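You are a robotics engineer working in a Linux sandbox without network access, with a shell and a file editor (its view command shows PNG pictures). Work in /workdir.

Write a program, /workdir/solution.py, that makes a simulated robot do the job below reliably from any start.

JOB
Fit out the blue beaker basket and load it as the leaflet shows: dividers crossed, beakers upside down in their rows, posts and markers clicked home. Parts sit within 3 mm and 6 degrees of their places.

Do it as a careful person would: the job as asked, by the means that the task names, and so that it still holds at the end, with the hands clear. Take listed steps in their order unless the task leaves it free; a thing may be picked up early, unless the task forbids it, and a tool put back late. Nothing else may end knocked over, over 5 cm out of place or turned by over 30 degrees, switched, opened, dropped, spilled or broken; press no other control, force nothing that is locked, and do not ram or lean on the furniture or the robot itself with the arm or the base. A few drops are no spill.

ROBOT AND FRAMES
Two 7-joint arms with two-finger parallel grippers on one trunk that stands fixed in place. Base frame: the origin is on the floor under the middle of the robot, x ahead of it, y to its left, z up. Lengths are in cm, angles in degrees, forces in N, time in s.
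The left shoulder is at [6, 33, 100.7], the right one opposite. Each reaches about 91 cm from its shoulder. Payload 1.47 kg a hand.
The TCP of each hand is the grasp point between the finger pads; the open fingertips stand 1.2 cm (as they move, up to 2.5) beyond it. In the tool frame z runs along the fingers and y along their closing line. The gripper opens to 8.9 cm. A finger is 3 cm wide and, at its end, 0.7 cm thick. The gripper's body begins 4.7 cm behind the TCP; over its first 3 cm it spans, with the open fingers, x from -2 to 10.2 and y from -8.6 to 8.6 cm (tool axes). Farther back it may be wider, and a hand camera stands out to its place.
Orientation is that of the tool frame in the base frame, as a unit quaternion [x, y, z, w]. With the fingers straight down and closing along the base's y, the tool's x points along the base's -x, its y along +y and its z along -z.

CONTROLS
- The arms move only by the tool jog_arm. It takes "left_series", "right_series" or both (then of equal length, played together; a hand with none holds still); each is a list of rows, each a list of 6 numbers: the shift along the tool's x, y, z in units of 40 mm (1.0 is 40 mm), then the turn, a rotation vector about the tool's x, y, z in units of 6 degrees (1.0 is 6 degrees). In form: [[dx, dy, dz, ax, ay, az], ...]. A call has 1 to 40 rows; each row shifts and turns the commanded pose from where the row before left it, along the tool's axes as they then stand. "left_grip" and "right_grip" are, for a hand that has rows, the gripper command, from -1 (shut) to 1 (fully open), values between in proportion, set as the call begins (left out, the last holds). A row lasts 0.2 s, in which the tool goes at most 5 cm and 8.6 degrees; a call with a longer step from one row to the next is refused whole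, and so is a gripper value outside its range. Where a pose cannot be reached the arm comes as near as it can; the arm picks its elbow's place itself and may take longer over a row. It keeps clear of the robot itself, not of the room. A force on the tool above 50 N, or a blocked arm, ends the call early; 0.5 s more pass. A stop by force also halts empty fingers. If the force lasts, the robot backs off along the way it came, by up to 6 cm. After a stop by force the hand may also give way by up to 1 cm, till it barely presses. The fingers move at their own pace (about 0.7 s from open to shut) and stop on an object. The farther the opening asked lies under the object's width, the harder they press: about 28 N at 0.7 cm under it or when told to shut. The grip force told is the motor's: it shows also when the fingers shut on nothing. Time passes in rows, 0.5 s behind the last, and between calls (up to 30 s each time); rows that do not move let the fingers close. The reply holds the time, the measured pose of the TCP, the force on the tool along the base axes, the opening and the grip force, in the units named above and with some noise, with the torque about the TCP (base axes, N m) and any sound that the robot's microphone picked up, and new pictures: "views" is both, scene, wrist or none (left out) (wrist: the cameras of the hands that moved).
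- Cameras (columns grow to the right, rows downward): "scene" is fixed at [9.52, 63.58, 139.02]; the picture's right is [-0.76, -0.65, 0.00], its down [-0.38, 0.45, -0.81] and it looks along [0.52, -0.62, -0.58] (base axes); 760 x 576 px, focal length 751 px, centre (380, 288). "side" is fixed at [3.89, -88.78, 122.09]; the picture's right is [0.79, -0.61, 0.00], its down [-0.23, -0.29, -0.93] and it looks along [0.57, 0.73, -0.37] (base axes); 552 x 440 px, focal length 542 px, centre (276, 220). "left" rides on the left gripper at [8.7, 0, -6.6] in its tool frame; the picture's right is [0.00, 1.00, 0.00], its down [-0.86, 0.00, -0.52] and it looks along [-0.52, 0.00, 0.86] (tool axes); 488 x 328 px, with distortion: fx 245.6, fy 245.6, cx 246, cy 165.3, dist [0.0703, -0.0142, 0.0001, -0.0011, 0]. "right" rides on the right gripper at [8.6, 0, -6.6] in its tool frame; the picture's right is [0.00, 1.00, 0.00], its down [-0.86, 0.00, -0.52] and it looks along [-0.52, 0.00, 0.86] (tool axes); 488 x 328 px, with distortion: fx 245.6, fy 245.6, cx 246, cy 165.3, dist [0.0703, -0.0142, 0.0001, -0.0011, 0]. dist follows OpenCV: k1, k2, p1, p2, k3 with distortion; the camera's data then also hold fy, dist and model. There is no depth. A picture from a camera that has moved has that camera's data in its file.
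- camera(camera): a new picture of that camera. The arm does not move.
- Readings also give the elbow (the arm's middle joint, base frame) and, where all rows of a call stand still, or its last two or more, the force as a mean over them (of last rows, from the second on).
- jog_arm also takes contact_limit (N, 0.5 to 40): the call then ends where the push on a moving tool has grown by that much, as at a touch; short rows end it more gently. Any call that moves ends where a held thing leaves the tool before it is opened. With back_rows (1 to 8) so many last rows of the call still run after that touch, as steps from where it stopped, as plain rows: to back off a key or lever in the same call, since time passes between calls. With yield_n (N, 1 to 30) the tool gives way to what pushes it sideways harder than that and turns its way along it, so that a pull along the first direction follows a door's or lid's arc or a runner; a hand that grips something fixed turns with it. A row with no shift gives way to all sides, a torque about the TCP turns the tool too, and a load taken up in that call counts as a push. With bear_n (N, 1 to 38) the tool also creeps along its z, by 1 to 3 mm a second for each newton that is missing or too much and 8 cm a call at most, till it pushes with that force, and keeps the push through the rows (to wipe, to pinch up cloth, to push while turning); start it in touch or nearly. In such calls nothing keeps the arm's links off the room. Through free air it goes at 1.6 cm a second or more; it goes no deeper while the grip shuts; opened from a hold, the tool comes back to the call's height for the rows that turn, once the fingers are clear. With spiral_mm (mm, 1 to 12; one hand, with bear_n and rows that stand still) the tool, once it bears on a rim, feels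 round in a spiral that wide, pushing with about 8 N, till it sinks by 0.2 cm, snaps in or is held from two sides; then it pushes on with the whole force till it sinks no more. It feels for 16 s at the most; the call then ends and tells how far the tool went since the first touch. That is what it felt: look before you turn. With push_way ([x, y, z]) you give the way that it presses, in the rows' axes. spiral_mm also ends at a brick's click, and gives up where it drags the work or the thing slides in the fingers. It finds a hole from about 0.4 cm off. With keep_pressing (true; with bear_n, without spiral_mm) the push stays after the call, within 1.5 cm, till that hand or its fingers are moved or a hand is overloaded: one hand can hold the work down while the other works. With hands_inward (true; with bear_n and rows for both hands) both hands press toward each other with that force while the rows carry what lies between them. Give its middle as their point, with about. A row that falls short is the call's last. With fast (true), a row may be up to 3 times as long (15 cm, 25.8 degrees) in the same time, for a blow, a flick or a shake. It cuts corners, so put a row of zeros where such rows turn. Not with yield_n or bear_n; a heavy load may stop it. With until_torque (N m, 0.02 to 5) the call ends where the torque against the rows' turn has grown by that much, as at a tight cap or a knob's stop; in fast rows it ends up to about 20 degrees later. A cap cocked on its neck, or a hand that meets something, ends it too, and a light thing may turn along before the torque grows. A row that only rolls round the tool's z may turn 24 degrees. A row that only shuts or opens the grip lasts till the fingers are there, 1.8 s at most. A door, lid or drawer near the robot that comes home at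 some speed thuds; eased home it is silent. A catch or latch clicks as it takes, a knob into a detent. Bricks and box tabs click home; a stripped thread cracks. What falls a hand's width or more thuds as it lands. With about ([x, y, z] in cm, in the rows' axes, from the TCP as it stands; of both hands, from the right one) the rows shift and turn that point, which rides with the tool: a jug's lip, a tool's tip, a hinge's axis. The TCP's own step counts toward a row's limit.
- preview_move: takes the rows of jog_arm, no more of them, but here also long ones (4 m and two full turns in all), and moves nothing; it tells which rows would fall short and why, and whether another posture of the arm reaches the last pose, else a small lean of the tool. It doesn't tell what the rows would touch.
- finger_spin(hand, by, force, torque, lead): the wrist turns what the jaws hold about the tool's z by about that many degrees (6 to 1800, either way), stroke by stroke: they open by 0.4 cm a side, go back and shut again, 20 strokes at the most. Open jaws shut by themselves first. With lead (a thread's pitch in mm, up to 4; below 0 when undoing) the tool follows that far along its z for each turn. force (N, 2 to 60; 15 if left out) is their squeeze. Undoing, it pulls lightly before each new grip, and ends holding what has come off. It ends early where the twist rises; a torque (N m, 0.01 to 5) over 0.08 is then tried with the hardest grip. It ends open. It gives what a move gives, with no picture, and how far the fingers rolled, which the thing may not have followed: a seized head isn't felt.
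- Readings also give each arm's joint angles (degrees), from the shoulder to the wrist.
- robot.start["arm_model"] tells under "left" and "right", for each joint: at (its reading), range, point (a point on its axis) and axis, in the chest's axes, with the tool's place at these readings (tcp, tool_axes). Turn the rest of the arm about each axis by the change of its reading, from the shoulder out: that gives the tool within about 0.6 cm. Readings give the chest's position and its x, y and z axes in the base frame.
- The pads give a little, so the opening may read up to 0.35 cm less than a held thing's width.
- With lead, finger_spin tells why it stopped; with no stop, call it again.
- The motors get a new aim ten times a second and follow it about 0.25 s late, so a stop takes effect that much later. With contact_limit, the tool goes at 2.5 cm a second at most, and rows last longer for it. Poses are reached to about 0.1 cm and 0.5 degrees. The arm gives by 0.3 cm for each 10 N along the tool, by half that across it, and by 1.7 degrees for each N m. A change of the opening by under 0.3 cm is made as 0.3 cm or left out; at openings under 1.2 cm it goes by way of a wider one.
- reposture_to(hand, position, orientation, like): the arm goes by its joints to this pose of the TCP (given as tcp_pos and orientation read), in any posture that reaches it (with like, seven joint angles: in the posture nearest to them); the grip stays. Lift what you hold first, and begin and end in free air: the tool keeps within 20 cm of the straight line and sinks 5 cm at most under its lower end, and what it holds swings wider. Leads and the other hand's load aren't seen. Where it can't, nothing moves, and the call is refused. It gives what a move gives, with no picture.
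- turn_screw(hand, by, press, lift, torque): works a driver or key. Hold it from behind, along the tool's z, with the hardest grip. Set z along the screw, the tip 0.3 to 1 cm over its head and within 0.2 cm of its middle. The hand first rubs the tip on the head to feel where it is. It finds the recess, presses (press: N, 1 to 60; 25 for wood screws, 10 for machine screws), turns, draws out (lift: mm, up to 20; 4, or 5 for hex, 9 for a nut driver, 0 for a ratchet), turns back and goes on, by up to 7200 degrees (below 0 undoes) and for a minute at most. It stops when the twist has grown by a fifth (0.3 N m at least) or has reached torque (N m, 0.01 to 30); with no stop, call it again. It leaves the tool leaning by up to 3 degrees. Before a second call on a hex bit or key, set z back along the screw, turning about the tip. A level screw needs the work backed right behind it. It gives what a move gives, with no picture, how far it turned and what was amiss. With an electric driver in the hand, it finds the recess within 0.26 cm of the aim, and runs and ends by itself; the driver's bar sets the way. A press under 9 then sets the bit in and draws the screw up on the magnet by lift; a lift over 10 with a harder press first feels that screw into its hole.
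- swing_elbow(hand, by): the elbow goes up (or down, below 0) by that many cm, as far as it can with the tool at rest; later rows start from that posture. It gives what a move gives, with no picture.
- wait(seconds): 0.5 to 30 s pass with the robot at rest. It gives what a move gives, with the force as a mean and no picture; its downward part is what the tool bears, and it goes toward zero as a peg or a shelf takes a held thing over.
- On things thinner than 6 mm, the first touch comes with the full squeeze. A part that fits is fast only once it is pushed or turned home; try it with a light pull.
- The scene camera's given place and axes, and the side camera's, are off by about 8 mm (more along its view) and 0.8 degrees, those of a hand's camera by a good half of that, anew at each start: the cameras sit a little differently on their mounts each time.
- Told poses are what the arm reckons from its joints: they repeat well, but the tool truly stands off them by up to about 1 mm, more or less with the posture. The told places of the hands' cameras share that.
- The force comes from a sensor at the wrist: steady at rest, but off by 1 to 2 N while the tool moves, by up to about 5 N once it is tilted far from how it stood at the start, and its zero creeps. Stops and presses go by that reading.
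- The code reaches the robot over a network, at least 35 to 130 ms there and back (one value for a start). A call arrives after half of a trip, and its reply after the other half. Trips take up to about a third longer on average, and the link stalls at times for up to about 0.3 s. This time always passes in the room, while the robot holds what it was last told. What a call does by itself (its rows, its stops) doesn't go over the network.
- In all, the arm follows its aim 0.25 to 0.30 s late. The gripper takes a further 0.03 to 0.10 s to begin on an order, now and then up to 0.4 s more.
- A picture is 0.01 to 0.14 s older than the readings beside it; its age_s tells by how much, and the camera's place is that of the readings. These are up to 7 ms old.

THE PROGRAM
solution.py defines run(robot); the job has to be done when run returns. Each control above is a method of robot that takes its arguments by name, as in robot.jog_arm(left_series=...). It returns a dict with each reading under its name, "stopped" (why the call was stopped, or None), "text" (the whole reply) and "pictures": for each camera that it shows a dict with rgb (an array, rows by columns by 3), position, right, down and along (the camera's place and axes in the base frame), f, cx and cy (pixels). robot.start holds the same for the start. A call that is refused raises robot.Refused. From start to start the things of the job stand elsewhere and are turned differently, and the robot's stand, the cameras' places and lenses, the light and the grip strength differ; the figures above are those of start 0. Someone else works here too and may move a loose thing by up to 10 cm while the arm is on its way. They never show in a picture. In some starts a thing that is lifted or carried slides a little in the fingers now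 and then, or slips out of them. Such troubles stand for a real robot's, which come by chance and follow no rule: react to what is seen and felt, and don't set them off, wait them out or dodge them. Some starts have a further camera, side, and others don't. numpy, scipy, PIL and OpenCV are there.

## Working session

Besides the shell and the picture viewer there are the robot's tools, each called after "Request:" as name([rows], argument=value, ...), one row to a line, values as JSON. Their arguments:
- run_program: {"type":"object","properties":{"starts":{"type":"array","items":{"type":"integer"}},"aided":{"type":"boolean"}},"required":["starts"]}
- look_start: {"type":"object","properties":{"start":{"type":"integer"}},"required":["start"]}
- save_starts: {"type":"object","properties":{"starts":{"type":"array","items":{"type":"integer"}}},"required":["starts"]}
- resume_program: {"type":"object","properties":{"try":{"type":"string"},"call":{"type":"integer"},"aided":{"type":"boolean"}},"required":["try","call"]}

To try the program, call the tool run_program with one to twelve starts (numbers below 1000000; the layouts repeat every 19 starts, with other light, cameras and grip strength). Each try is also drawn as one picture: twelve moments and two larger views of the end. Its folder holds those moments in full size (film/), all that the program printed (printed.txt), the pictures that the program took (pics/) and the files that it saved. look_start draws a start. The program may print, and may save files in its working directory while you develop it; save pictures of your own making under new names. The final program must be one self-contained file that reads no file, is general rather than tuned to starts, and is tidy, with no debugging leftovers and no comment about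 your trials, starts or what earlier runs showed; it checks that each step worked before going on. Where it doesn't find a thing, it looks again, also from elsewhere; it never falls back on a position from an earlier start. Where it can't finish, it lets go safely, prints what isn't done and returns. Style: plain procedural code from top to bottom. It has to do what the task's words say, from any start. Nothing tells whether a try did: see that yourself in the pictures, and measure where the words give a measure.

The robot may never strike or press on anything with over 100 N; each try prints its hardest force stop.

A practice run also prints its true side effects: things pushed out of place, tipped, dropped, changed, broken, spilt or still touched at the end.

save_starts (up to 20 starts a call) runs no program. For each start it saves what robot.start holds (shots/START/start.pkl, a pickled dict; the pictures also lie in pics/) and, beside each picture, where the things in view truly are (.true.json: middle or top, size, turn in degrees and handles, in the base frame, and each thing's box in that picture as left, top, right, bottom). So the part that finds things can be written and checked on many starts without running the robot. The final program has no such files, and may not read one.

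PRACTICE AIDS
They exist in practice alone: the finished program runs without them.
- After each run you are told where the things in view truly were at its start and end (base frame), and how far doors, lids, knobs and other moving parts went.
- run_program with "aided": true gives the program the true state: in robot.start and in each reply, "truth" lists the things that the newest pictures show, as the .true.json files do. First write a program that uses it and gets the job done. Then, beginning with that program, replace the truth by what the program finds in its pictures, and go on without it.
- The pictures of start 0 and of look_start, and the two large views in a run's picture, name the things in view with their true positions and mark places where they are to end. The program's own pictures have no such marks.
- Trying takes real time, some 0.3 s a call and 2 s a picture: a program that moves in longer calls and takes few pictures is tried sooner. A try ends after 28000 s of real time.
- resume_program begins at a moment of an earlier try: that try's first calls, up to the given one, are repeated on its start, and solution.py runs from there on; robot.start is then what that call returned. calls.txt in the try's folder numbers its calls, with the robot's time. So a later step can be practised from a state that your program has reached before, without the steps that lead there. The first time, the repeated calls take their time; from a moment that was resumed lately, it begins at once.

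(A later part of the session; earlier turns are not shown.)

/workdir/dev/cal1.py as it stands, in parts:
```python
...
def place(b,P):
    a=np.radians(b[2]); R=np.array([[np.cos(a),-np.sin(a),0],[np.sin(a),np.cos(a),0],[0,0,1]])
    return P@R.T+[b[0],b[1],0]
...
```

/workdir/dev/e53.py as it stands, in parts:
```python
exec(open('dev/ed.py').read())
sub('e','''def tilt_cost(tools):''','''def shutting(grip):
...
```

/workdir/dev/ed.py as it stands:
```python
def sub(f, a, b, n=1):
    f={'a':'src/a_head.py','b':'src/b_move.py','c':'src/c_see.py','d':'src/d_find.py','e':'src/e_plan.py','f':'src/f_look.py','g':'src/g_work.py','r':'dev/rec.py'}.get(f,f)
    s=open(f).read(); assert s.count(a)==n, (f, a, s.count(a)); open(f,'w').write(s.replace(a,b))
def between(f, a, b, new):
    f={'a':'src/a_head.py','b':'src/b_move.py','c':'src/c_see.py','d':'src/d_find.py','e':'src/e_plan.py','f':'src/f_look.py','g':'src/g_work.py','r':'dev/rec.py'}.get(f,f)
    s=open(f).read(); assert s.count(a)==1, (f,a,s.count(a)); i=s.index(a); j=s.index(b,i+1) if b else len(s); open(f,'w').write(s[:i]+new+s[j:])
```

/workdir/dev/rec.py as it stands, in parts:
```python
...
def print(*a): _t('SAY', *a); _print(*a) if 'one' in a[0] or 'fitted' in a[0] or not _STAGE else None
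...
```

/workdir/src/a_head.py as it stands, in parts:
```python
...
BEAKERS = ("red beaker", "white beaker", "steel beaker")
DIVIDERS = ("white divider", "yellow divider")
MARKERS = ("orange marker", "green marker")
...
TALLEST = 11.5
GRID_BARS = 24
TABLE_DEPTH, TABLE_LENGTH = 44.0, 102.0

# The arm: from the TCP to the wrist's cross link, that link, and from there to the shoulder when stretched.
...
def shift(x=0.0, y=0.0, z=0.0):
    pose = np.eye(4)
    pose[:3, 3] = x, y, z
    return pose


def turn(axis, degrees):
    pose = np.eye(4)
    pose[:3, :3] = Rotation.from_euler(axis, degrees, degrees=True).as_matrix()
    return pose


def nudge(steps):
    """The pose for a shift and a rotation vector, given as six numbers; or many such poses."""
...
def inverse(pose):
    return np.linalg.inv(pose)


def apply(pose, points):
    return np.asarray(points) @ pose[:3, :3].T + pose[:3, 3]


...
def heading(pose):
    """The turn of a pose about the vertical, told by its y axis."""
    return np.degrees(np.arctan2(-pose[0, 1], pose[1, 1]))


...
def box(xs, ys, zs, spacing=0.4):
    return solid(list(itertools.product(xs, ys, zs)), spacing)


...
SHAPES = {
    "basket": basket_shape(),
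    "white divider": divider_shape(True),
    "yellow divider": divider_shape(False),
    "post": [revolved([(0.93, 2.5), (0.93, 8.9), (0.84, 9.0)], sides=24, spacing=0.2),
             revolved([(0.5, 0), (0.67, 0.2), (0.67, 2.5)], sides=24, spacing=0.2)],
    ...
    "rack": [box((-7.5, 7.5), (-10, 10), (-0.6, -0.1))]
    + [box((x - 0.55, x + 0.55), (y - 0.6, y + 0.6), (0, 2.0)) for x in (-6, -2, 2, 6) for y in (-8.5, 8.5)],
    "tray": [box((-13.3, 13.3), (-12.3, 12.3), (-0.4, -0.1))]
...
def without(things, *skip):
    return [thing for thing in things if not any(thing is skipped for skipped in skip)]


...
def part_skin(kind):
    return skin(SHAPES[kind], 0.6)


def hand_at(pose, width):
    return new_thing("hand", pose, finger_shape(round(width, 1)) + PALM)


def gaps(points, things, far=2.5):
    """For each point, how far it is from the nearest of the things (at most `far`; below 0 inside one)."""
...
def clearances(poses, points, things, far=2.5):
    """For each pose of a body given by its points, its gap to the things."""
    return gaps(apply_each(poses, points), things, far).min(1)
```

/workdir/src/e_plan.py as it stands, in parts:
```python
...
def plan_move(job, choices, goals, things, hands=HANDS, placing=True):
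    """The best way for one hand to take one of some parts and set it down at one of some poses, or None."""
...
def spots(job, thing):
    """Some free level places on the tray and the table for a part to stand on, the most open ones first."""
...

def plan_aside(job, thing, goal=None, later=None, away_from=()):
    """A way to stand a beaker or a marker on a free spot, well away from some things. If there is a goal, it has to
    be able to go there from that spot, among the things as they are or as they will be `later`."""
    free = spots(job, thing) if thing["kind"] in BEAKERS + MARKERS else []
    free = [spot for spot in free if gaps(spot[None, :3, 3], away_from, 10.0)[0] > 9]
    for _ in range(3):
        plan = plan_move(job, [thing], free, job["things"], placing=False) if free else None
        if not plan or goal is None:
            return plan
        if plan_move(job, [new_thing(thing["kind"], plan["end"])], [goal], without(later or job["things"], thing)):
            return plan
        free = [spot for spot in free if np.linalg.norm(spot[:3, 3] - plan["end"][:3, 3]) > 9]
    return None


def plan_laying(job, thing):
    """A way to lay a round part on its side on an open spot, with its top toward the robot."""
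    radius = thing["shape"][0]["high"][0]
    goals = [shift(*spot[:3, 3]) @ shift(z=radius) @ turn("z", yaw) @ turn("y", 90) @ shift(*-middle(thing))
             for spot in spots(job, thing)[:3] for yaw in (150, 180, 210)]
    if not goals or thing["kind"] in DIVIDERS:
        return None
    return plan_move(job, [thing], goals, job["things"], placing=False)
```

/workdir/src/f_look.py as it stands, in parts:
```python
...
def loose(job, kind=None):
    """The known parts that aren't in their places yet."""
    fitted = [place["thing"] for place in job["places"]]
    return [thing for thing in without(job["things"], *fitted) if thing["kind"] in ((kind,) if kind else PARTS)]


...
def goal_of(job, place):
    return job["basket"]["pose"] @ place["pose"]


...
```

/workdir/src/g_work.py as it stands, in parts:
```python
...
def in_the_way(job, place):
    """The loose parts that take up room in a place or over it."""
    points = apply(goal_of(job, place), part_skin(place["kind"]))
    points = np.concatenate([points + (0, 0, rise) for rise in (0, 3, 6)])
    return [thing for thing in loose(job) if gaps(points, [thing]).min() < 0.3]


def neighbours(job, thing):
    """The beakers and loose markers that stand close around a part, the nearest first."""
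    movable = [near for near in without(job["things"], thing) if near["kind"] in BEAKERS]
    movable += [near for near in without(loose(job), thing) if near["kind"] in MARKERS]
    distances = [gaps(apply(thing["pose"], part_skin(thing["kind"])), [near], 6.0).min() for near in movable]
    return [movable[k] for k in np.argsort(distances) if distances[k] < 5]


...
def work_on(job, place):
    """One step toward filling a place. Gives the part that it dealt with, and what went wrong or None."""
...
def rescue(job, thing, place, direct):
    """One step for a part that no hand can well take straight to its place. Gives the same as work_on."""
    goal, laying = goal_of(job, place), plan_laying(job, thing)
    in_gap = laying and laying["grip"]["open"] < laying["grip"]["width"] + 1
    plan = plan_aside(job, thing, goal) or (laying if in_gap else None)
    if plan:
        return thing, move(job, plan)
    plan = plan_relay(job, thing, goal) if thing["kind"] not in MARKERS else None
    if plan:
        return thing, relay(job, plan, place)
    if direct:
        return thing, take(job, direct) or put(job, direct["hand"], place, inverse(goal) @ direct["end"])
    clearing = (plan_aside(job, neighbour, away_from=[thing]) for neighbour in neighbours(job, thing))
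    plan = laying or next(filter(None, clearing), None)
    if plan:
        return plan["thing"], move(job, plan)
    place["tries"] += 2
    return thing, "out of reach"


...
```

View /workdir/v/a.png

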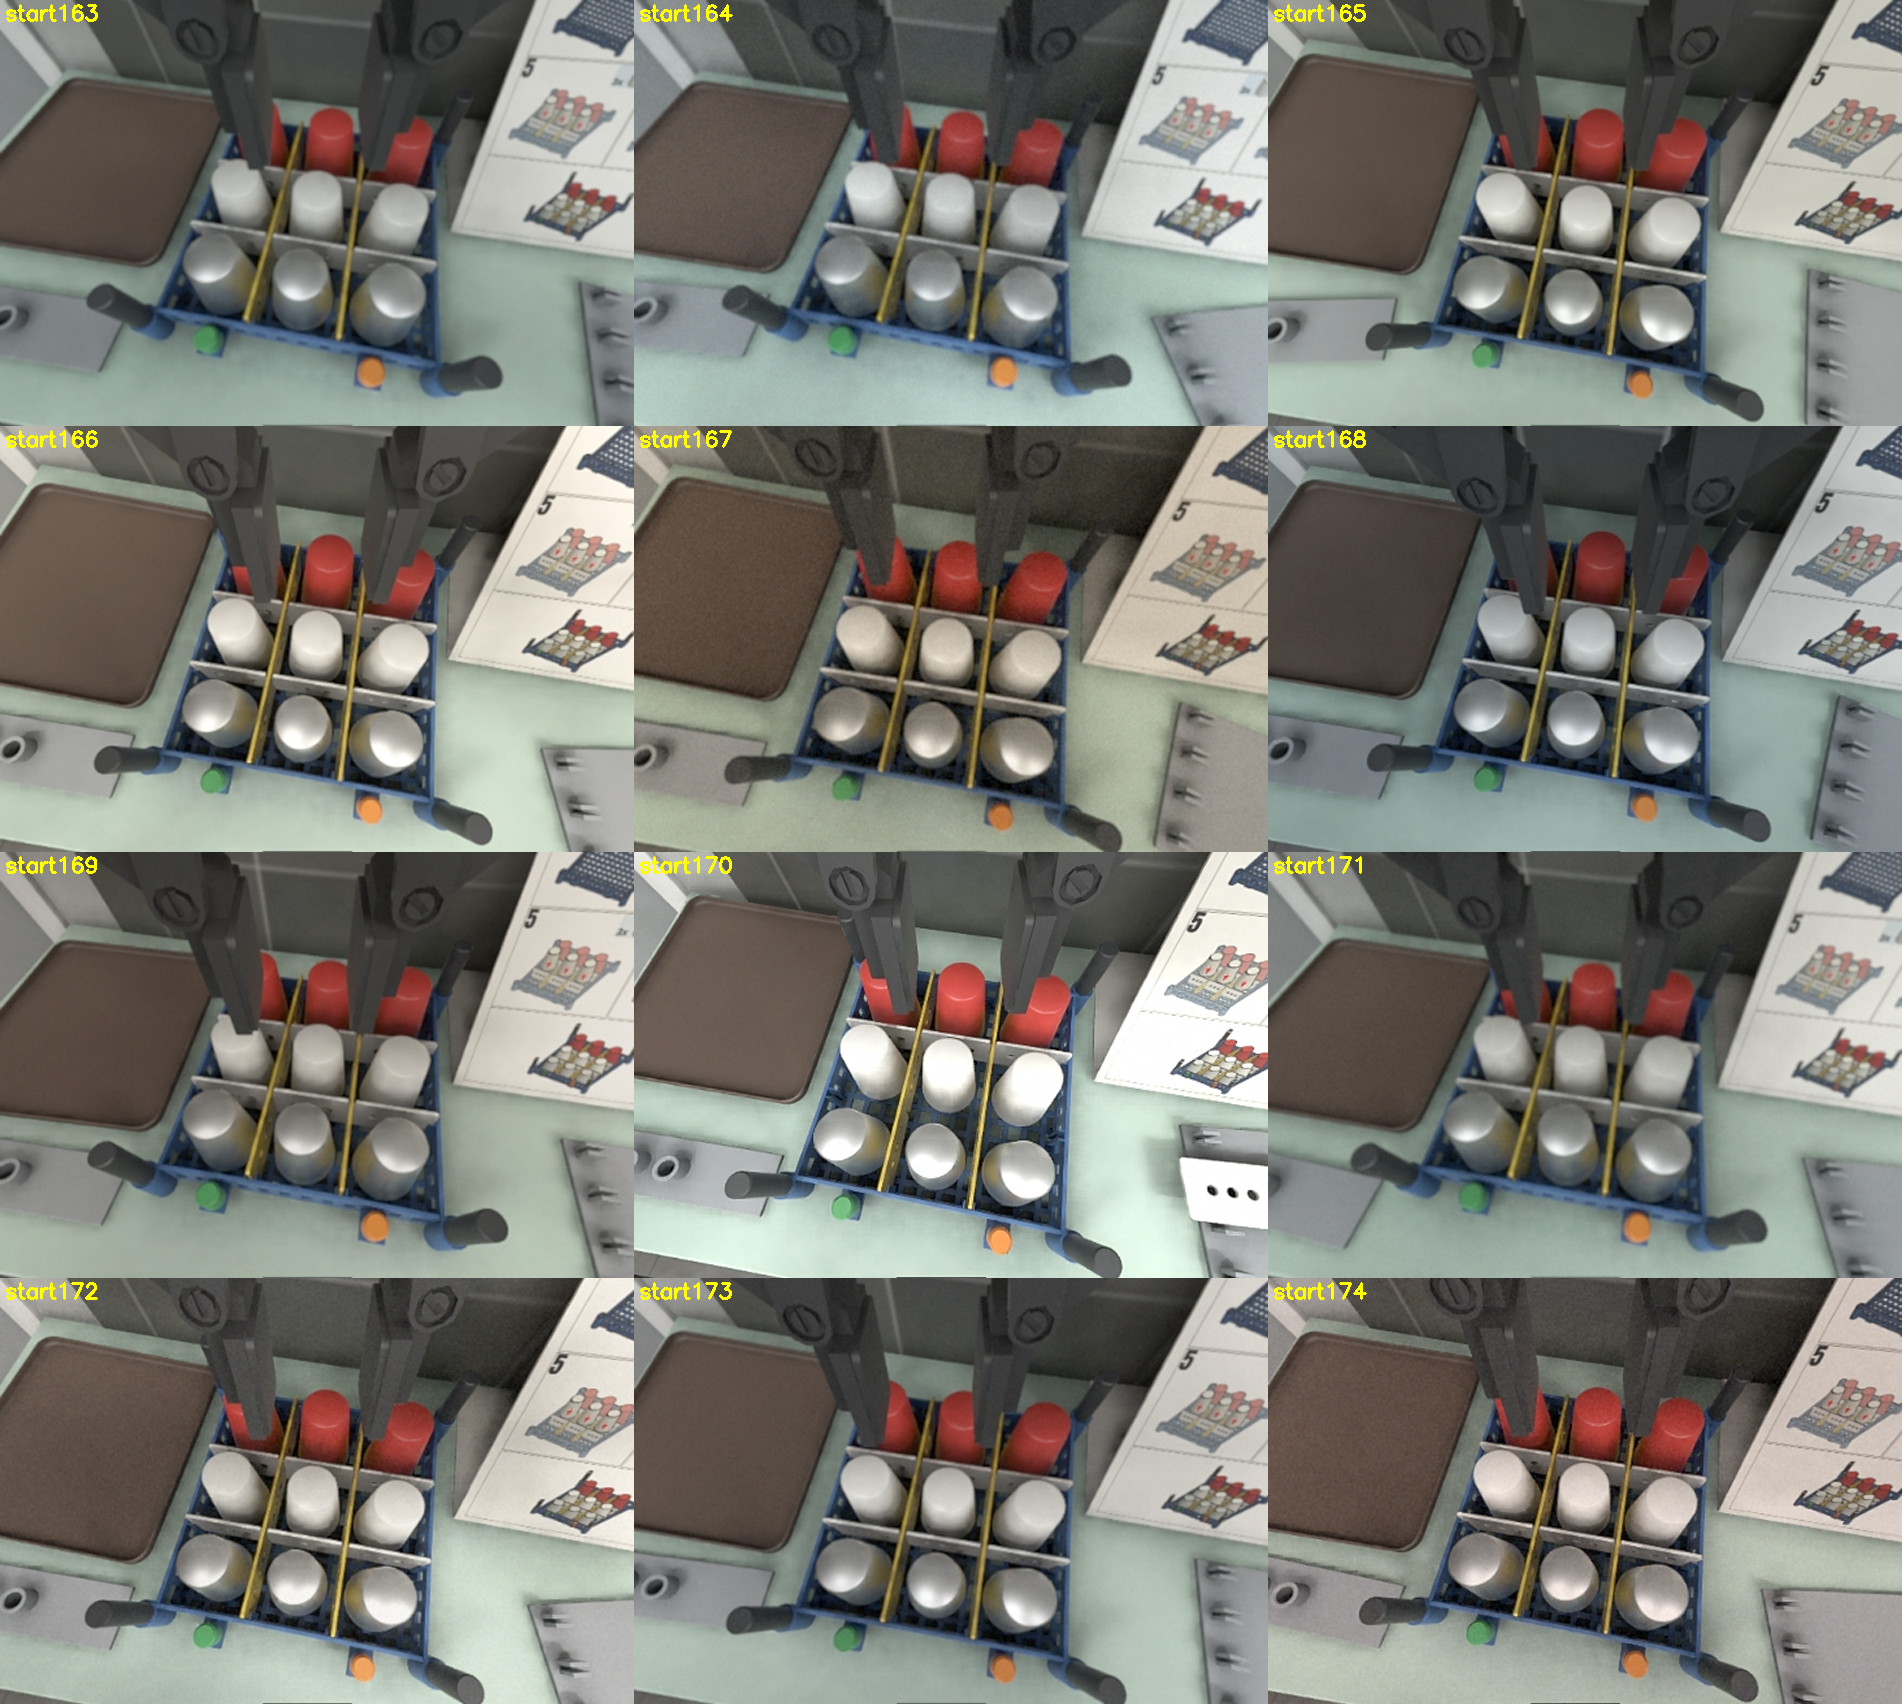

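```bash
cd /workdir && python - <<'EOF'
import cv2,glob,numpy as np
fs=sorted(glob.glob('runs/035_start170/pics/*right.png'))
print([f[-13:-10] for f in fs])
ims=[]
for n in ('170','217','221'):
    e=cv2.imread('runs/035_start170/pics/%s_right.png'%n)[::-1,::-1]
    ims.append(cv2.resize(np.clip(255*(e/255.)**.7,0,255).astype(np.uint8),None,fx=2,fy=2,interpolation=cv2.INTER_CUBIC))
fs=sorted(glob.glob('runs/035_start165/pics/*right.png'))
print([f[-13:-10] for f in fs])
e=cv2.imread(fs[11])[::-1,::-1]
ims.append(cv2.resize(np.clip(255*(e/255.)**.7,0,255).astype(np.uint8),None,fx=2,fy=2,interpolation=cv2.INTER_CUBIC))
cv2.imwrite('v/b.png',np.vstack([np.hstack(ims[:2]),np.hstack(ims[2:])]))
EOF
sed -n 84,140p src/d_find.py; sed -n 196,300p src/d_find.py
```

```text
['000', '012', '015', '019', '049', '052', '062', '078', '082', '097', '100', '104', '111', '115', '118', '122', '125', '141', '145', '148', '154', '157', '161', '170', '178', '200', '203', '217', '221', '224', '231', '234', '237', '241', '244', '258', '261', '264', '270', '273', '276', '280', '283', '299', '302', '305', '311', '314', '317', '326', '334', '342', '349', '367', '375', '439', '448', '456', '461', '470', '480', '546', '549', '564', '700', '745', '828', '831']
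['000', '012', '015', '019', '049', '053', '063', '072', '097', '106', '133', '142', '161', '170', '434', '550', '553']
def on_table(job, step, rise):
    """Upright poses all over the table, at some height above it."""
    centre = job["table"]["pose"] @ shift(TABLE_DEPTH / 2, -TABLE_LENGTH / 2, rise)
    poses = around(centre, TABLE_LENGTH / 2, step)
    return poses[np.abs(apply(inverse(centre), poses[:, :3, 3])[:, 0]) < TABLE_DEPTH / 2]


def stand_under(parts):
    """The rack, tray or holder on which some parts wait in their rows."""
    feet = np.array([part["pose"][:3, 3] for part in parts])
    steps = (feet[:, None] - feet) @ (1, 1j, 0)
    yaw = np.degrees(np.angle((steps[np.abs(steps) < 10] ** 4).sum())) / 4
    return new_thing(STANDS[family(parts[0]["kind"])], shift(*feet.mean(0)) @ turn("z", yaw))


def body_likeness(thing, pictures, things, image="rgb"):
    """How much of a thing's visible surface has its colour, or is rated high for it."""
    points = apply(thing["pose"], body_points(thing, 200))
    others = without(things, thing)
    seen = np.concatenate([colours_at(p, points[~hidden(points, p, others)], image) for p in pictures])
    seen = seen[np.isfinite(seen[:, 0])]
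    return float((likeness(thing["kind"], seen) if image == "rgb" else seen[:, 0]).sum() / (len(seen) + 5))


def search_upright(job, kind, pictures, count, least, witnesses=0):
    """Look all over the table for parts of a kind that stand upright and aren't known yet. Up to `count` of them
    join the known things, if their mark is `least` or more and so many pictures, each by itself, bear them out."""
    step, turning = (0.8, 5.0) if kind in DIVIDERS else (1.0, 0.0) if kind in BEAKERS else (0.5, 0.0)
    model = new_thing(kind, None, SHAPES[kind][:1])
    poses = on_table(job, step, REST[family(kind)])
    solids = [thing for thing in job["things"] if thing["kind"] not in SCENERY + tuple(STANDS.values())]
    high = poses[:, :3, 3] + (0, 0, 0.8 * HEIGHT[kind])
    suits = np.array([likeness(kind, colours_at(picture, high)) for picture in pictures])
    poses = poses[(suits.max(0) > 0.7) & (gaps(poses[:, :3, 3] + (0, 0, 0.8), solids) > (2.0 if turning else 0.5))]
    if turning:
        poses = (poses[:, None] @ [turn("z", angle) for angle in np.arange(0, 180, turning)]).reshape(-1, 4, 4)
        for reach in (-10, 10):
            high = (poses @ (reach, 0, 0.8 * HEIGHT[kind], 1))[:, :3]
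            poses = poses[np.max([likeness(kind, colours_at(picture, high)) for picture in pictures], 0) > 0.7]
    scores = evidence(model, poses, pictures, job["things"], 0.75 * step)
    tries = []
    for pose in peaks(poses, scores, 2.0, 2 * count + 4):
        near = around(pose, step, step / 3, np.unique((-0.4 * turning, 0, 0.4 * turning)))
        thing = {**model, "pose": best_pose(model, near, pictures, job["things"], 0.3)}
        match = fit(thing, pictures, job["things"], (1, 1, 0.3 if kind in MARKERS else 0.05, 0, 0, turning))
        if sum(quality(thing, [picture], job["things"]) > 0.5 for picture in pictures) >= witnesses:
            tries.append((match * body_likeness(thing, pictures, job["things"]), thing))
    found = []
    for mark, thing in sorted(tries, key=lambda pair: -pair[0]):
        inside = apply(thing["pose"], skin(thing["shape"]) * (0.9, 0.5, 0.8) + (0, 0, 0.8))
        if len(found) < count and mark > least and gaps(inside, solids + found).min() > (1.0 if turning else 0.0):
            found.append(new_thing(kind, thing["pose"]))
    job["things"] += found
    return found


def rate_pixels(job, kind, picture):
def search_fallen(job, kind, pictures, near, radius):
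    """Look for a part that may lie in any way: first where its colour fills enough space, then where its
    outline shows. Gives the candidates, each with a mark, the best first."""
    model, chance = new_thing(kind, None), job["chance"]
    body, centre = body_points(model, 40), middle(model)
    angles = np.array((12.0, 3.0, 3.0) if kind in DIVIDERS else (9.0, 9.0, 0.0))
    for picture in pictures:
        rate_pixels(job, kind, picture)
    grid, votes = rate_space(job, pictures, near, radius)
    to_grid = np.diag([1 / VOXEL] * 3 + [1]) @ inverse(shift(*grid[0, 0, 0]) @ turn("z", heading(job["table"]["pose"])))

    def filling(poses):
        cells = np.clip(np.round(apply_each(to_grid @ poses, body)).astype(int), 0, np.array(votes.shape) - 1)
        return votes[cells[..., 0], cells[..., 1], cells[..., 2]].mean(1)

    weights = np.maximum(votes, 1e-3).ravel() ** 3
    poses = np.tile(np.eye(4), (60000, 1, 1))
    poses[:, :3, :3] = Rotation.random(len(poses), chance).as_matrix()
    poses[:, :3, 3] = (chance.choice(grid.reshape(-1, 3), len(poses), p=weights / weights.sum())
                       - np.einsum("nij,nj->ni", poses[:, :3, :3], chance.choice(body, len(poses))))
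    for size in (2.0, 1.3, 0.8):
        poses = best_of_each_spot(poses, centre, filling(poses), 60, 3000)
        poses = jostle(poses, centre, 10, 0.5 * size, angles * size, chance)
    poses = best_of_each_spot(poses, centre, filling(poses), 150, 3000)
    for probe, each, count in ((0.6, 15, 120), (0.45, 10, 70), (0.3, 6, 40), (0.25, 3, 0)):
        scores = evidence(model, poses, pictures, job["things"], probe) * np.clip(filling(poses) + 0.3, 0, 0.8)
        poses = best_of_each_spot(poses, centre, scores, each, count or 8)
        poses = jostle(poses, centre, 12, 0.7 * probe, angles * probe * 1.5, chance) if count else poses
    tries = []
    for pose, flip in itertools.product(poses, (np.eye(4), upside_down(kind))):
        thing = new_thing(kind, pose @ flip)
        frame = thing["pose"] @ shift(*centre)
        match = fit(thing, pictures, job["things"], np.r_[1, 1, 1, angles], (6, 4, 3, 2, 2), frame)
        if gaps(apply(thing["pose"], body), job["things"]).min() > -0.5:
            tries.append((match * body_likeness(thing, pictures, job["things"], "rating"), thing))
    return sorted(tries, key=lambda pair: -pair[0])


def slots_shown(divider, pictures, things):
    """How clearly some pictures show a divider's slots where its pose has them; below 0 if they show none."""
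    heights = (3.6, 4.2, 4.8) if divider["kind"] == "white divider" else (0.6, 1.2, 1.8)
    spots = np.array(list(itertools.product((-GROOVE, GROOVE), (-0.25, 0.25), heights)))
    lines = apply(divider["pose"], spots[:, None] + np.outer((-0.75, 0.75, -0.3, -0.15, 0, 0.15, 0.3), (1, 0, 0)))
    total = 0.0
    for picture in pictures:
        seen = colours_at(picture, lines)
        shown = ~hidden(lines.reshape(-1, 3), picture, things + [divider]).reshape(len(lines), -1).any(1)
        ridge = np.minimum(contrast(seen[:, 2:], seen[:, :1]), contrast(seen[:, 2:], seen[:, 1:2])).max(1)
        total += (np.sqrt(ridge) - 0.3)[shown & np.isfinite(seen).all((1, 2))].sum()
    return total


def hole_shown(marker, picture, things):
    """Above 0 if the marker's end that faces a camera is dark in its middle, or plain, just as its pose has it."""
    facing = unit(apply(inverse(marker["pose"]), picture["pose"][:3, 3]) - middle(marker))[2]
    circle = np.array([(np.cos(angle), np.sin(angle), 0) for angle in np.arange(12) * np.pi / 6])
    points = apply(marker["pose"], np.r_[0.2 * circle, 0.68 * circle] + (0, 0, HEIGHT[marker["kind"]] * (facing > 0)))
    seen = colours_at(picture, points).mean(1)
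    if not np.isfinite(seen).all() or hidden(points, picture, things).any():
        return 0.0
    darkness = np.clip(1 - np.median(seen[:12]) / np.median(seen[12:]), 0.08, 0.45)
    return (0.16 - darkness) * np.sign(facing) * np.clip(4 * abs(facing) - 0.4, 0, 1)


def marker_mark(marker, pose, pictures, things):
    """How well some close pictures, each by itself, show a marker turned as in a pose."""
    marks = []
    for picture in pictures:
        trial = {**marker, "pose": pose}
        match = fit(trial, [picture], things, (0.15, 0.15, 0.1, 0, 0, 0), (4, 2))
        marks.append(match + hole_shown(trial, picture, things))
    return np.mean(marks)


def settle(thing, pictures, things):
    """The outline of a divider or a marker leaves open which way it lies: its openings tell that. A marker may stand
    on either end, lie in any direction or, less likely, be propped up on something."""
    if thing["kind"] in DIVIDERS:
        poses = [thing["pose"], thing["pose"] @ upside_down(thing["kind"])]
        thing["pose"] = max(poses, key=lambda pose: slots_shown({**thing, "pose": pose}, pictures, things))
    elif thing["kind"] in MARKERS:
        ways = [(0, 0), (180, 0), *itertools.product((90,), range(0, 360, 15)),
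                *itertools.product((25, 55, 125, 155), range(0, 360, 30))]
        poses = [shift(*position(thing)) @ turn("z", yaw) @ turn("y", tip) @ shift(*-middle(thing))
                 for tip, yaw in ways]
        propped = np.array([tip % 90 > 0 for tip, _ in ways])
        best = np.argmax([marker_mark(thing, pose, pictures, things) for pose in poses] - 0.06 * propped)
        thing["pose"] = poses[best]
        fit(thing, pictures, things, (0.3, 0.3, 0.3, 8 * propped[best], 8 * propped[best], 3), (4, 3, 2))


def rest_on_table(job, thing, pictures):
    """Its shadow can make a part seem sunk into the table: fit it again at the height where it rests on the top."""
    sunk = job["level"] - apply(thing["pose"], part_skin(thing["kind"]))[:, 2].min()
    if sunk > 0.15:
        thing["pose"] = raised(thing["pose"], sunk)
        fit(thing, pictures, job["things"], (0.5, 0.5, 0, 0, 0, 3), (6, 4, 3, 2))


def showing(thing, pictures, things, least):
    """The pictures that show more than some samples of a thing's outline."""
    return [picture for picture in pictures if len(outline(thing, picture, things)[0]) > least]
```

View /workdir/v/b.png

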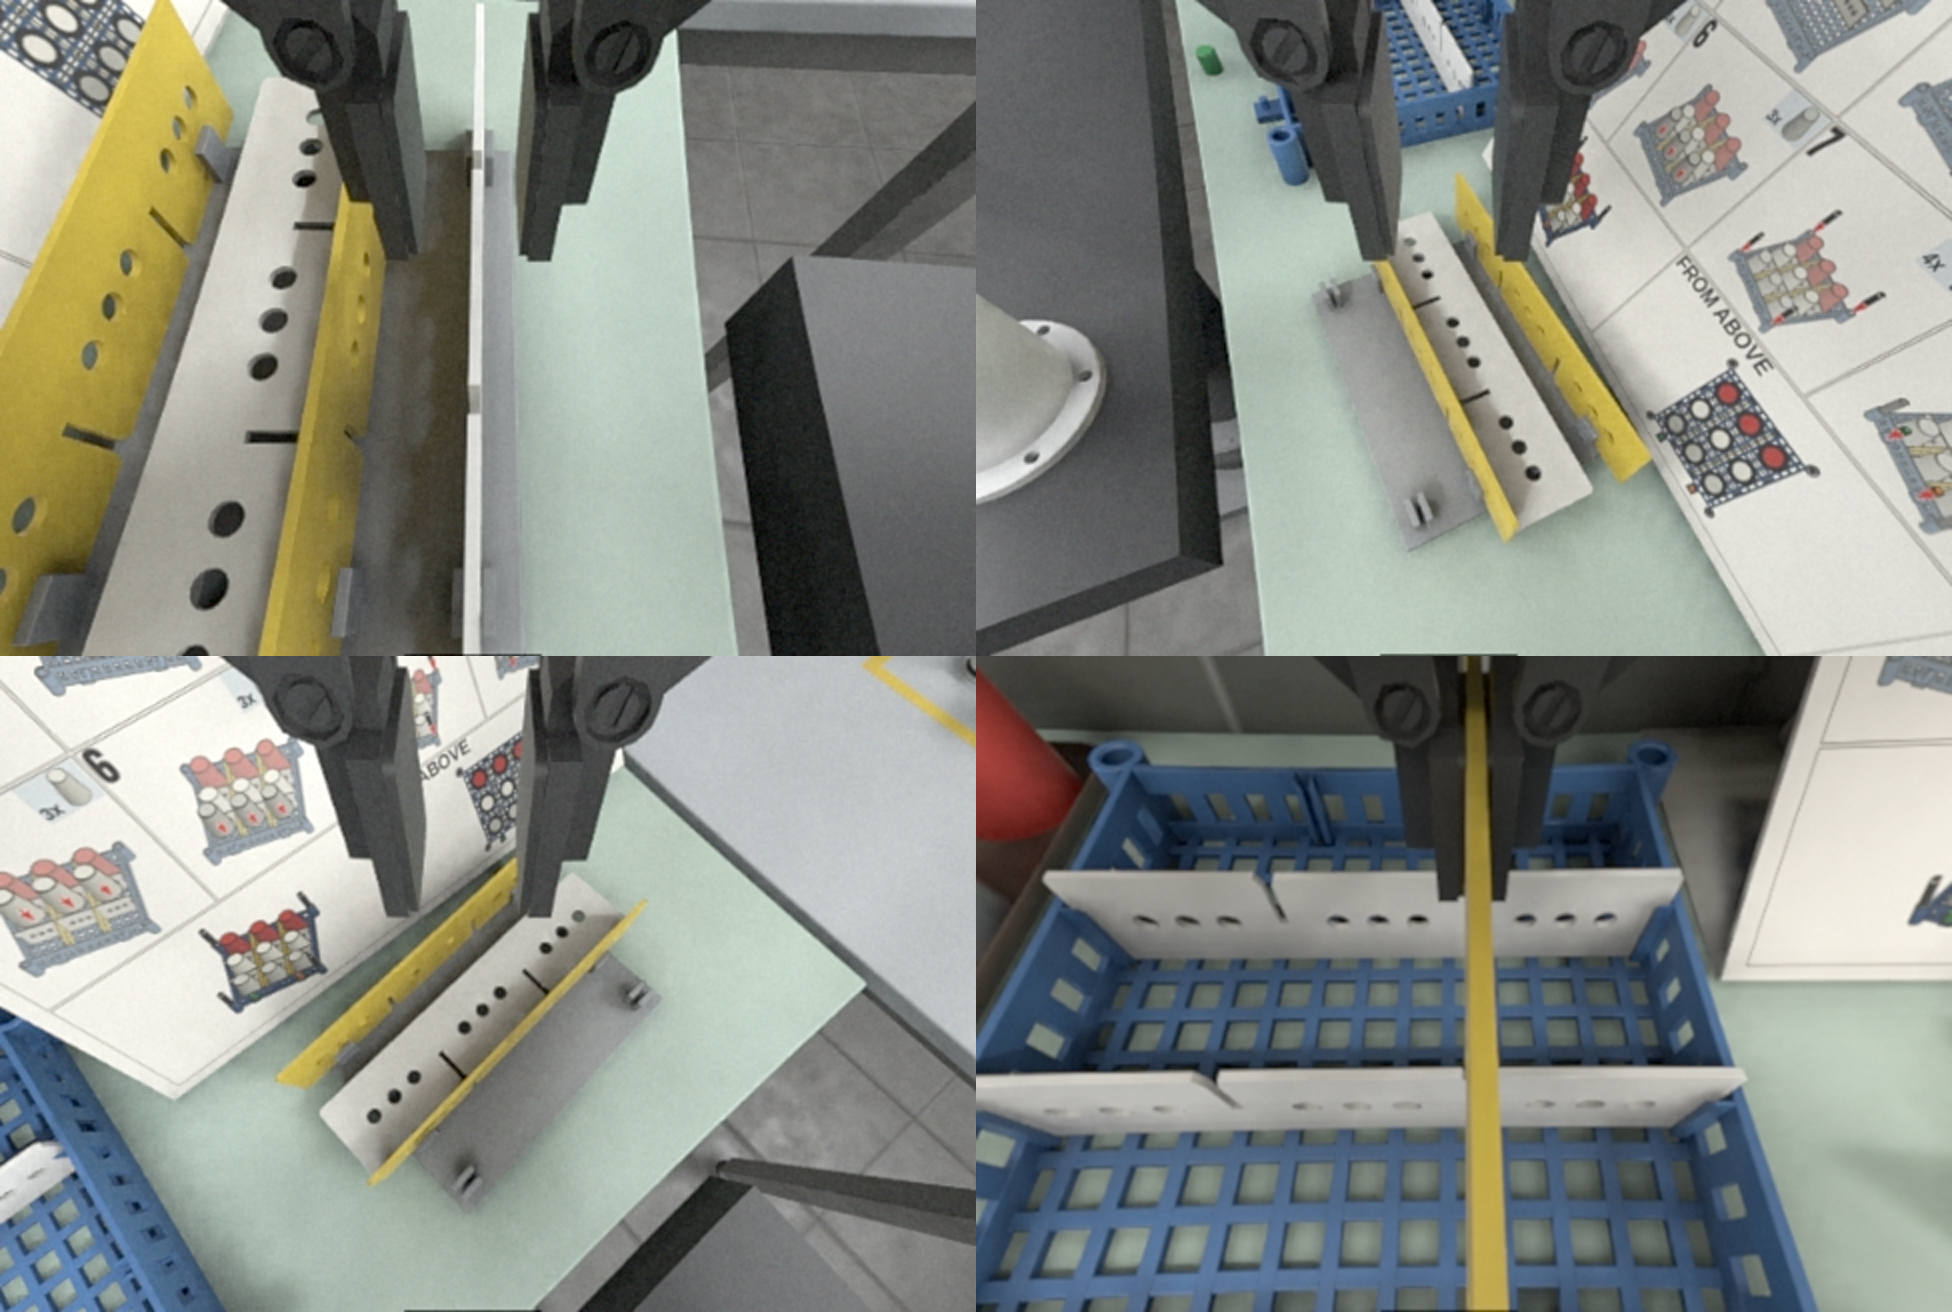

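```bash
cd /workdir && cat dev/x3.py | head -40; cat dev/jl.py | head -30; python - <<'EOF'
exec(open('dev/ed.py').read())
sub('a', '''GRID_BARS = 24
''', '''GRID_BARS = 24
SLOT_PITCH, FORK_TOP = 4.0, 2.0
''')
sub('a', '''    + [box((x - 0.55, x + 0.55), (y - 0.6, y + 0.6), (0, 2.0)) for x in (-6, -2, 2, 6) for y in (-8.5, 8.5)],''',
'''    + [box((x - 0.55, x + 0.55), (y - 0.6, y + 0.6), (0, FORK_TOP)) for x in (-6, -2, 2, 6) for y in (-8.5, 8.5)],''')
sub('e', '''def plan_aside(job, thing, goal=None, later=None, away_from=()):
    """A way to stand a beaker or a marker on a free spot, well away from some things. If there is a goal, it has to
    be able to go there from that spot, among the things as they are or as they will be `later`."""
    free = spots(job, thing) if thing["kind"] in BEAKERS + MARKERS else []
    free = [spot for spot in free if gaps(spot[None, :3, 3], away_from, 10.0)[0] > 9]
''', '''def free_slots(job, divider):
    """The empty slots of the rack, told from the one that a divider stands in, that have nothing lying near them."""
    racks = [thing for thing in job["things"] if thing["kind"] == "rack"]
    poses = divider["pose"] @ nudge([(0, k * SLOT_PITCH, 0, 0, 0, 0) for k in (-1, 1, -2, 2, -3, 3)])
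    room = clearances(poses, with_way_down(divider["kind"]), without(job["things"], divider, job["table"], *racks))
    return list(poses[(gaps(poses[:, :3, 3], racks) < 0.6) & (room > 2.2)])


def plan_aside(job, thing, goal=None, later=None, away_from=()):
    """A way to stand a beaker or a marker on a free spot, well away from some things. If there is a goal, it has to
    be able to go there from that spot, among the things as they are or as they will be `later`."""
    free = spots(job, thing) if thing["kind"] in BEAKERS + MARKERS else []
    free = [spot for spot in free if gaps(spot[None, :3, 3], away_from, 10.0)[0] > 9]
''')
sub('e', '''def plan_laying(job, thing):''', '''def plan_clearing(job, neighbour, thing):
    """A way to get a neighbour out of the way of a part: a divider goes to another slot of the rack."""
    if neighbour["kind"] not in DIVIDERS:
        return plan_aside(job, neighbour, away_from=[thing])
    slots = free_slots(job, neighbour)
    return plan_move(job, [neighbour], slots, job["things"]) if slots else None


def plan_laying(job, thing):''')
sub('a', '''def hand_at(pose, width):''', '''def with_way_down(kind):
    """A part's points, with those that it passes as it is lowered into place."""
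    return np.concatenate([part_skin(kind) + (0, 0, rise) for rise in (0, 3, 6)])


def hand_at(pose, width):''')
sub('g', '''    points = apply(goal_of(job, place), part_skin(place["kind"]))
    points = np.concatenate([points + (0, 0, rise) for rise in (0, 3, 6)])
''', '''    points = apply(goal_of(job, place), with_way_down(place["kind"]))
''')
sub('g', '''    """The beakers and loose markers that stand close around a part, the nearest first."""
    movable = [near for near in without(job["things"], thing) if near["kind"] in BEAKERS]
    movable += [near for near in without(loose(job), thing) if near["kind"] in MARKERS]
''', '''    """The beakers, loose markers and waiting dividers that stand close around a part, the nearest first."""
    movable = [near for near in without(job["things"], thing) if near["kind"] in BEAKERS]
    movable += [near for near in without(loose(job), thing)
                if near["kind"] in MARKERS or near["kind"] in DIVIDERS and "fallen" not in near]
''')
sub('g', '''    clearing = (plan_aside(job, neighbour, away_from=[thing]) for neighbour in neighbours(job, thing))''',
'''    clearing = (plan_clearing(job, neighbour, thing) for neighbour in neighbours(job, thing))''')
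EOF
ls runs/034_start153
```

```text
exec(open('dev/off2.py').read())
import re
tot=0
for d in sorted(sum([glob.glob('runs/%s_*'%b) for b in sys.argv[1:]],[])):
    try: tr=open(d+'/trace.txt').read().splitlines(); s,l,sn=pickle.load(open(d+'/log.pkl','rb'))
    except Exception: continue
    tot+=1; late=False; out=[]
    for x in tr:
        if 'WORK post' in x or 'WORK orange' in x: late=True
        m=re.match(r'\[(\d+) .*TAKE (\w+ beaker) .* from \[(.*?)\] to \[(.*?)\]',x)
        if m and late:
            n=int(m[1]); a,b=np.array(m[3].split(),float),np.array(m[4].split(),float)
            T=[]
            for e in [e for e in sn if e['n']<=n][-4:][::-1]:
                for t in e['truth'] or []:
                    if not any(t['name']==u['name'] and np.linalg.norm(np.subtract(t['centre'],u['centre']))<1 for u in T): T.append(t)
            B=[t for t in T if t['name']=='beaker basket'][0]; B0=shift(*B['centre'][:2],74)@turn('z',B['yaw']+90)@shift(.35)
            D=[np.array(t['centre'][:2]) for t in T if 'divider' in t['name']]
            if len(D)==4: B0[:2,3]=(np.mean(D,0)+B0[:2,3])/2
            c=min([t['centre'] for t in T if t['name']==m[2]],key=lambda c:np.linalg.norm(a[:2]-c[:2]))
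            q=apply(inverse(B0),c)[:2]; out.append('%s seen %.2f true %.2f'%(m[2][:3],np.linalg.norm(a[:2]-b[:2]),np.linalg.norm(q-np.round(q/8.05)*8.05)))
    if out: print(d[5:],'; '.join(out))
print(tot,'runs')
import pickle, sys, glob, numpy as np
np.set_printoptions(suppress=True, linewidth=250, precision=0)
start, LOG, SN = pickle.load(open(glob.glob('/workdir/runs/%s*'%sys.argv[1])[0]+'/log.pkl','rb'))
h=sys.argv[2]
for i in range(int(sys.argv[3])-1, int(sys.argv[4])):
    n,kw,r = LOG[i]
    if not (h+'_series' in kw or kw.get('hand')==h): continue
    if n=='preview_move': print(i+1, 'preview', len(kw[h+'_series']), r['text'][:int(sys.argv[5]) if len(sys.argv)>5 else 60].replace('\n',' ')); continue
    print(i+1, n[:4], len(kw.get(h+'_series',[])), r.get('clock'), r[h+'_tcp_pos'], np.array(r[h+'_joint angles']), np.array(r[h+'_elbow']), (r.get('stopped') or '')[:60], 'SHORT' if 'short' in r['text'] else '')
calls.txt
film
film.png
jobs.pkl
log.pkl
pics
printed.txt
solution.py
trace.txt
```

```bash
cd /workdir && cat dev/off2.py; cat > dev/y1.py <<'EOF'
# offline: a white divider resting in the rack in various ways; what does the planner make of it?
exec(open('dev/off2.py').read())
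import time
def load(run):
    start, jobs = pickle.load(open('runs/%s/jobs.pkl' % run, 'rb'))
    job = pickle.loads(jobs[min(jobs)]); job['readings'] = dict(start); job['stances'] = {}
    for t in job['things']: t['shape'] = SHAPES[t['kind']]
    return job
def rests():
    c = shift(0, 0, -2.7)
    for off in (-1.1, -0.8, -0.4, 0, 0.4, 0.8, 1.1):
        yield 'flat %+.1f' % off, shift(off, 0, 2.05) @ turn('y', -90 if off <= 0 else 90) @ turn('z', 90) @ c
    for side in (-1, 1):
        # foot beside its own fork, top against the neighbour
        for foot, in ((0.7,), (2.0,)):
            a = np.degrees(np.arcsin((3.7 - foot) / 5.4))
            yield 'lean %+d foot %.1f' % (side, foot), shift(side * foot, 0, 0) @ turn('y', side * a) @ turn('z', 90)
        # foot against the neighbour's fork, lying over its own
        a = np.degrees(np.arctan2(2.75, 2.0))
        yield 'over %+d' % side, shift(side * 3.4, 0, 0.1) @ turn('y', -side * a) @ turn('z', 90)
for run in sys.argv[1:]:
  for which in (1, 0):
    for name, rel in rests():
        job = load(run); rack = [t for t in job['things'] if t['kind'] == 'rack'][0]
        W = sorted(loose(job, 'white divider'), key=lambda t: t['pose'][0, 3])
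        thing, placed = W[which], W[1 - which]
        if which == 0 and name.startswith(('flat -', 'lean -1', 'over +1')): continue
        job['places'][0]['thing'] = placed; placed['pose'] = goal_of(job, job['places'][0])
        thing['pose'] = shift(*thing['pose'][:3, 3]) @ turn('z', heading(rack['pose'])) @ rel; thing['fallen'] = True
        place = job['places'][1]; out = []; t0 = time.time()
        def move(job, plan):
            out.append('move %s %.0f' % (plan['thing']['kind'][:6], apply(inverse(rack['pose']), plan['end'][:3, 3])[0])); plan['thing']['pose'] = plan['end']
        def take(job, plan): out.append('direct %s c%.1f' % (plan['hand'], plan['cost'])); return 'ok'
        def relay(job, plan, place): out.append('relay %s w%.1f o%.1f c%.1f' % (plan['hand'], plan['grip']['width'], plan['grip']['open'], plan['cost'])); return 'ok'
        for k in range(4):
            r = work_on(job, place)[1]
            if r: break
        print(run[-3:], 'inner' if which else 'outer', name, out, r, '%.0fs' % (time.time() - t0), flush=True)
EOF
timeout 560 python dev/y1.py 034_start153
```

```text
exec(open('dev/off.py').read())
def runlog(run):
    return pickle.load(open(glob.glob('/workdir/runs/%s*'%run)[0]+'/log.pkl','rb'))
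def restore(L,i):
    """job and picture as at snap i"""
    s,l,sn=L; e=sn[i]
    job={'readings':dict(s),'held':{h:None for h in HANDS},'balance':e['balance'],'mount':e['mount'],'heard':'','places':places(),'failed':{h:[] for h in HANDS},'stances':{},'last seen':{},'chance':np.random.default_rng(0)}
    for n,k,r in l[:e['n']]: job['readings'].update(r)
    job['shoulder']={h:np.array(s["chest position"]) + s["arm_model"][h]["point"][1] for h in HANDS}
    job['aim']={h:tool(job,h) for h in HANDS}
    job['things']=[]
    for kind,pose,held,placed,*views in e['things']:
        t=new_thing(kind,pose); job['things'].append(t)
        if views and views[0] is not None: t['fallen']=True
        if kind=='basket': job['basket']=t; job['level']=pose[2,3]; job['centre']=pose[:3,3]
        if kind=='table': job['table']=t
        if placed: min([p for p in job['places'] if p['kind']==kind],key=lambda p:np.linalg.norm(goal_of(job,p)[:3,3]-pose[:3,3]))['thing']=t
        if held:
            h=min(HANDS,key=lambda h:np.linalg.norm(tool(job,h)[:3,3]-pose[:3,3])); job['held'][h]=t; t['in hand']=inverse(tool(job,h))@pose
    return job,picture_at(L,i,job)
def picture_at(L,i,job):
    e=L[2][i]; p=dict(e['picture']); p['raw']=p['raw'].astype(np.float32)
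    p['own']=[new_thing('fingers',p['tool'],finger_shape(round(e['width'][p['camera']],1)))] if 'tool' in p else []
    develop(job,p); p['truth']=e['truth']; return p
def at_call(L,n): return next(i for i,e in enumerate(L[2]) if e['n']>=n)
def stats(t,truth):
    k={'post':'stacking post'}.get(t['kind'],t['kind']); m=apply(t['pose'],(0,0,HEIGHT[t['kind']]/2))
    c=[x for x in truth if x['name']==k]
    if not c: return ''
    x=min(c,key=lambda x:np.linalg.norm(m-x['centre'])); return 'err %s lean %.0f/%s'%(m-x['centre'],lean(t['pose']),x['tilt'])
153 inner flat -1.1 ['move yellow -6', 'relay right w5.4 o6.7 c3.0'] ok 5s
153 inner flat -0.8 ['move yellow -6', 'relay right w5.4 o6.7 c3.5'] ok 4s
153 inner flat -0.4 ['move yellow -6'] out of reach 3s
153 inner flat +0.0 ['move yellow -6'] out of reach 3s
153 inner flat +0.4 ['move yellow -6'] out of reach 3s
153 inner flat +0.8 ['move yellow -6', 'relay right w5.4 o6.7 c3.5'] ok 4s
153 inner flat +1.1 ['move yellow -6', 'relay right w5.4 o6.7 c3.0'] ok 4s
153 inner lean -1 foot 0.7 ['move yellow -6', 'move yellow 6', 'move yellow -6', 'move yellow 6'] None 6s
153 inner lean -1 foot 2.0 [] out of reach 2s
153 inner over -1 ['move yellow -6'] out of reach 3s
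153 inner lean +1 foot 0.7 ['move yellow -6'] out of reach 3s
153 inner lean +1 foot 2.0 [] out of reach 2s
153 inner over +1 ['move yellow -6'] out of reach 3s
153 outer flat +0.0 ['move yellow 2', 'relay right w5.4 o6.7 c2.0'] ok 7s
153 outer flat +0.4 ['move yellow 2', 'relay right w5.4 o6.7 c2.0'] ok 6s
153 outer flat +0.8 ['move yellow 2', 'relay right w5.4 o6.7 c2.1'] ok 6s
153 outer flat +1.1 ['move yellow 2', 'relay right w5.4 o6.7 c2.2'] ok 6s
153 outer over -1 ['relay left w5.4 o6.7 c4.3'] ok 3s
153 outer lean +1 foot 0.7 [] out of reach 1s
153 outer lean +1 foot 2.0 [] out of reach 2s
```

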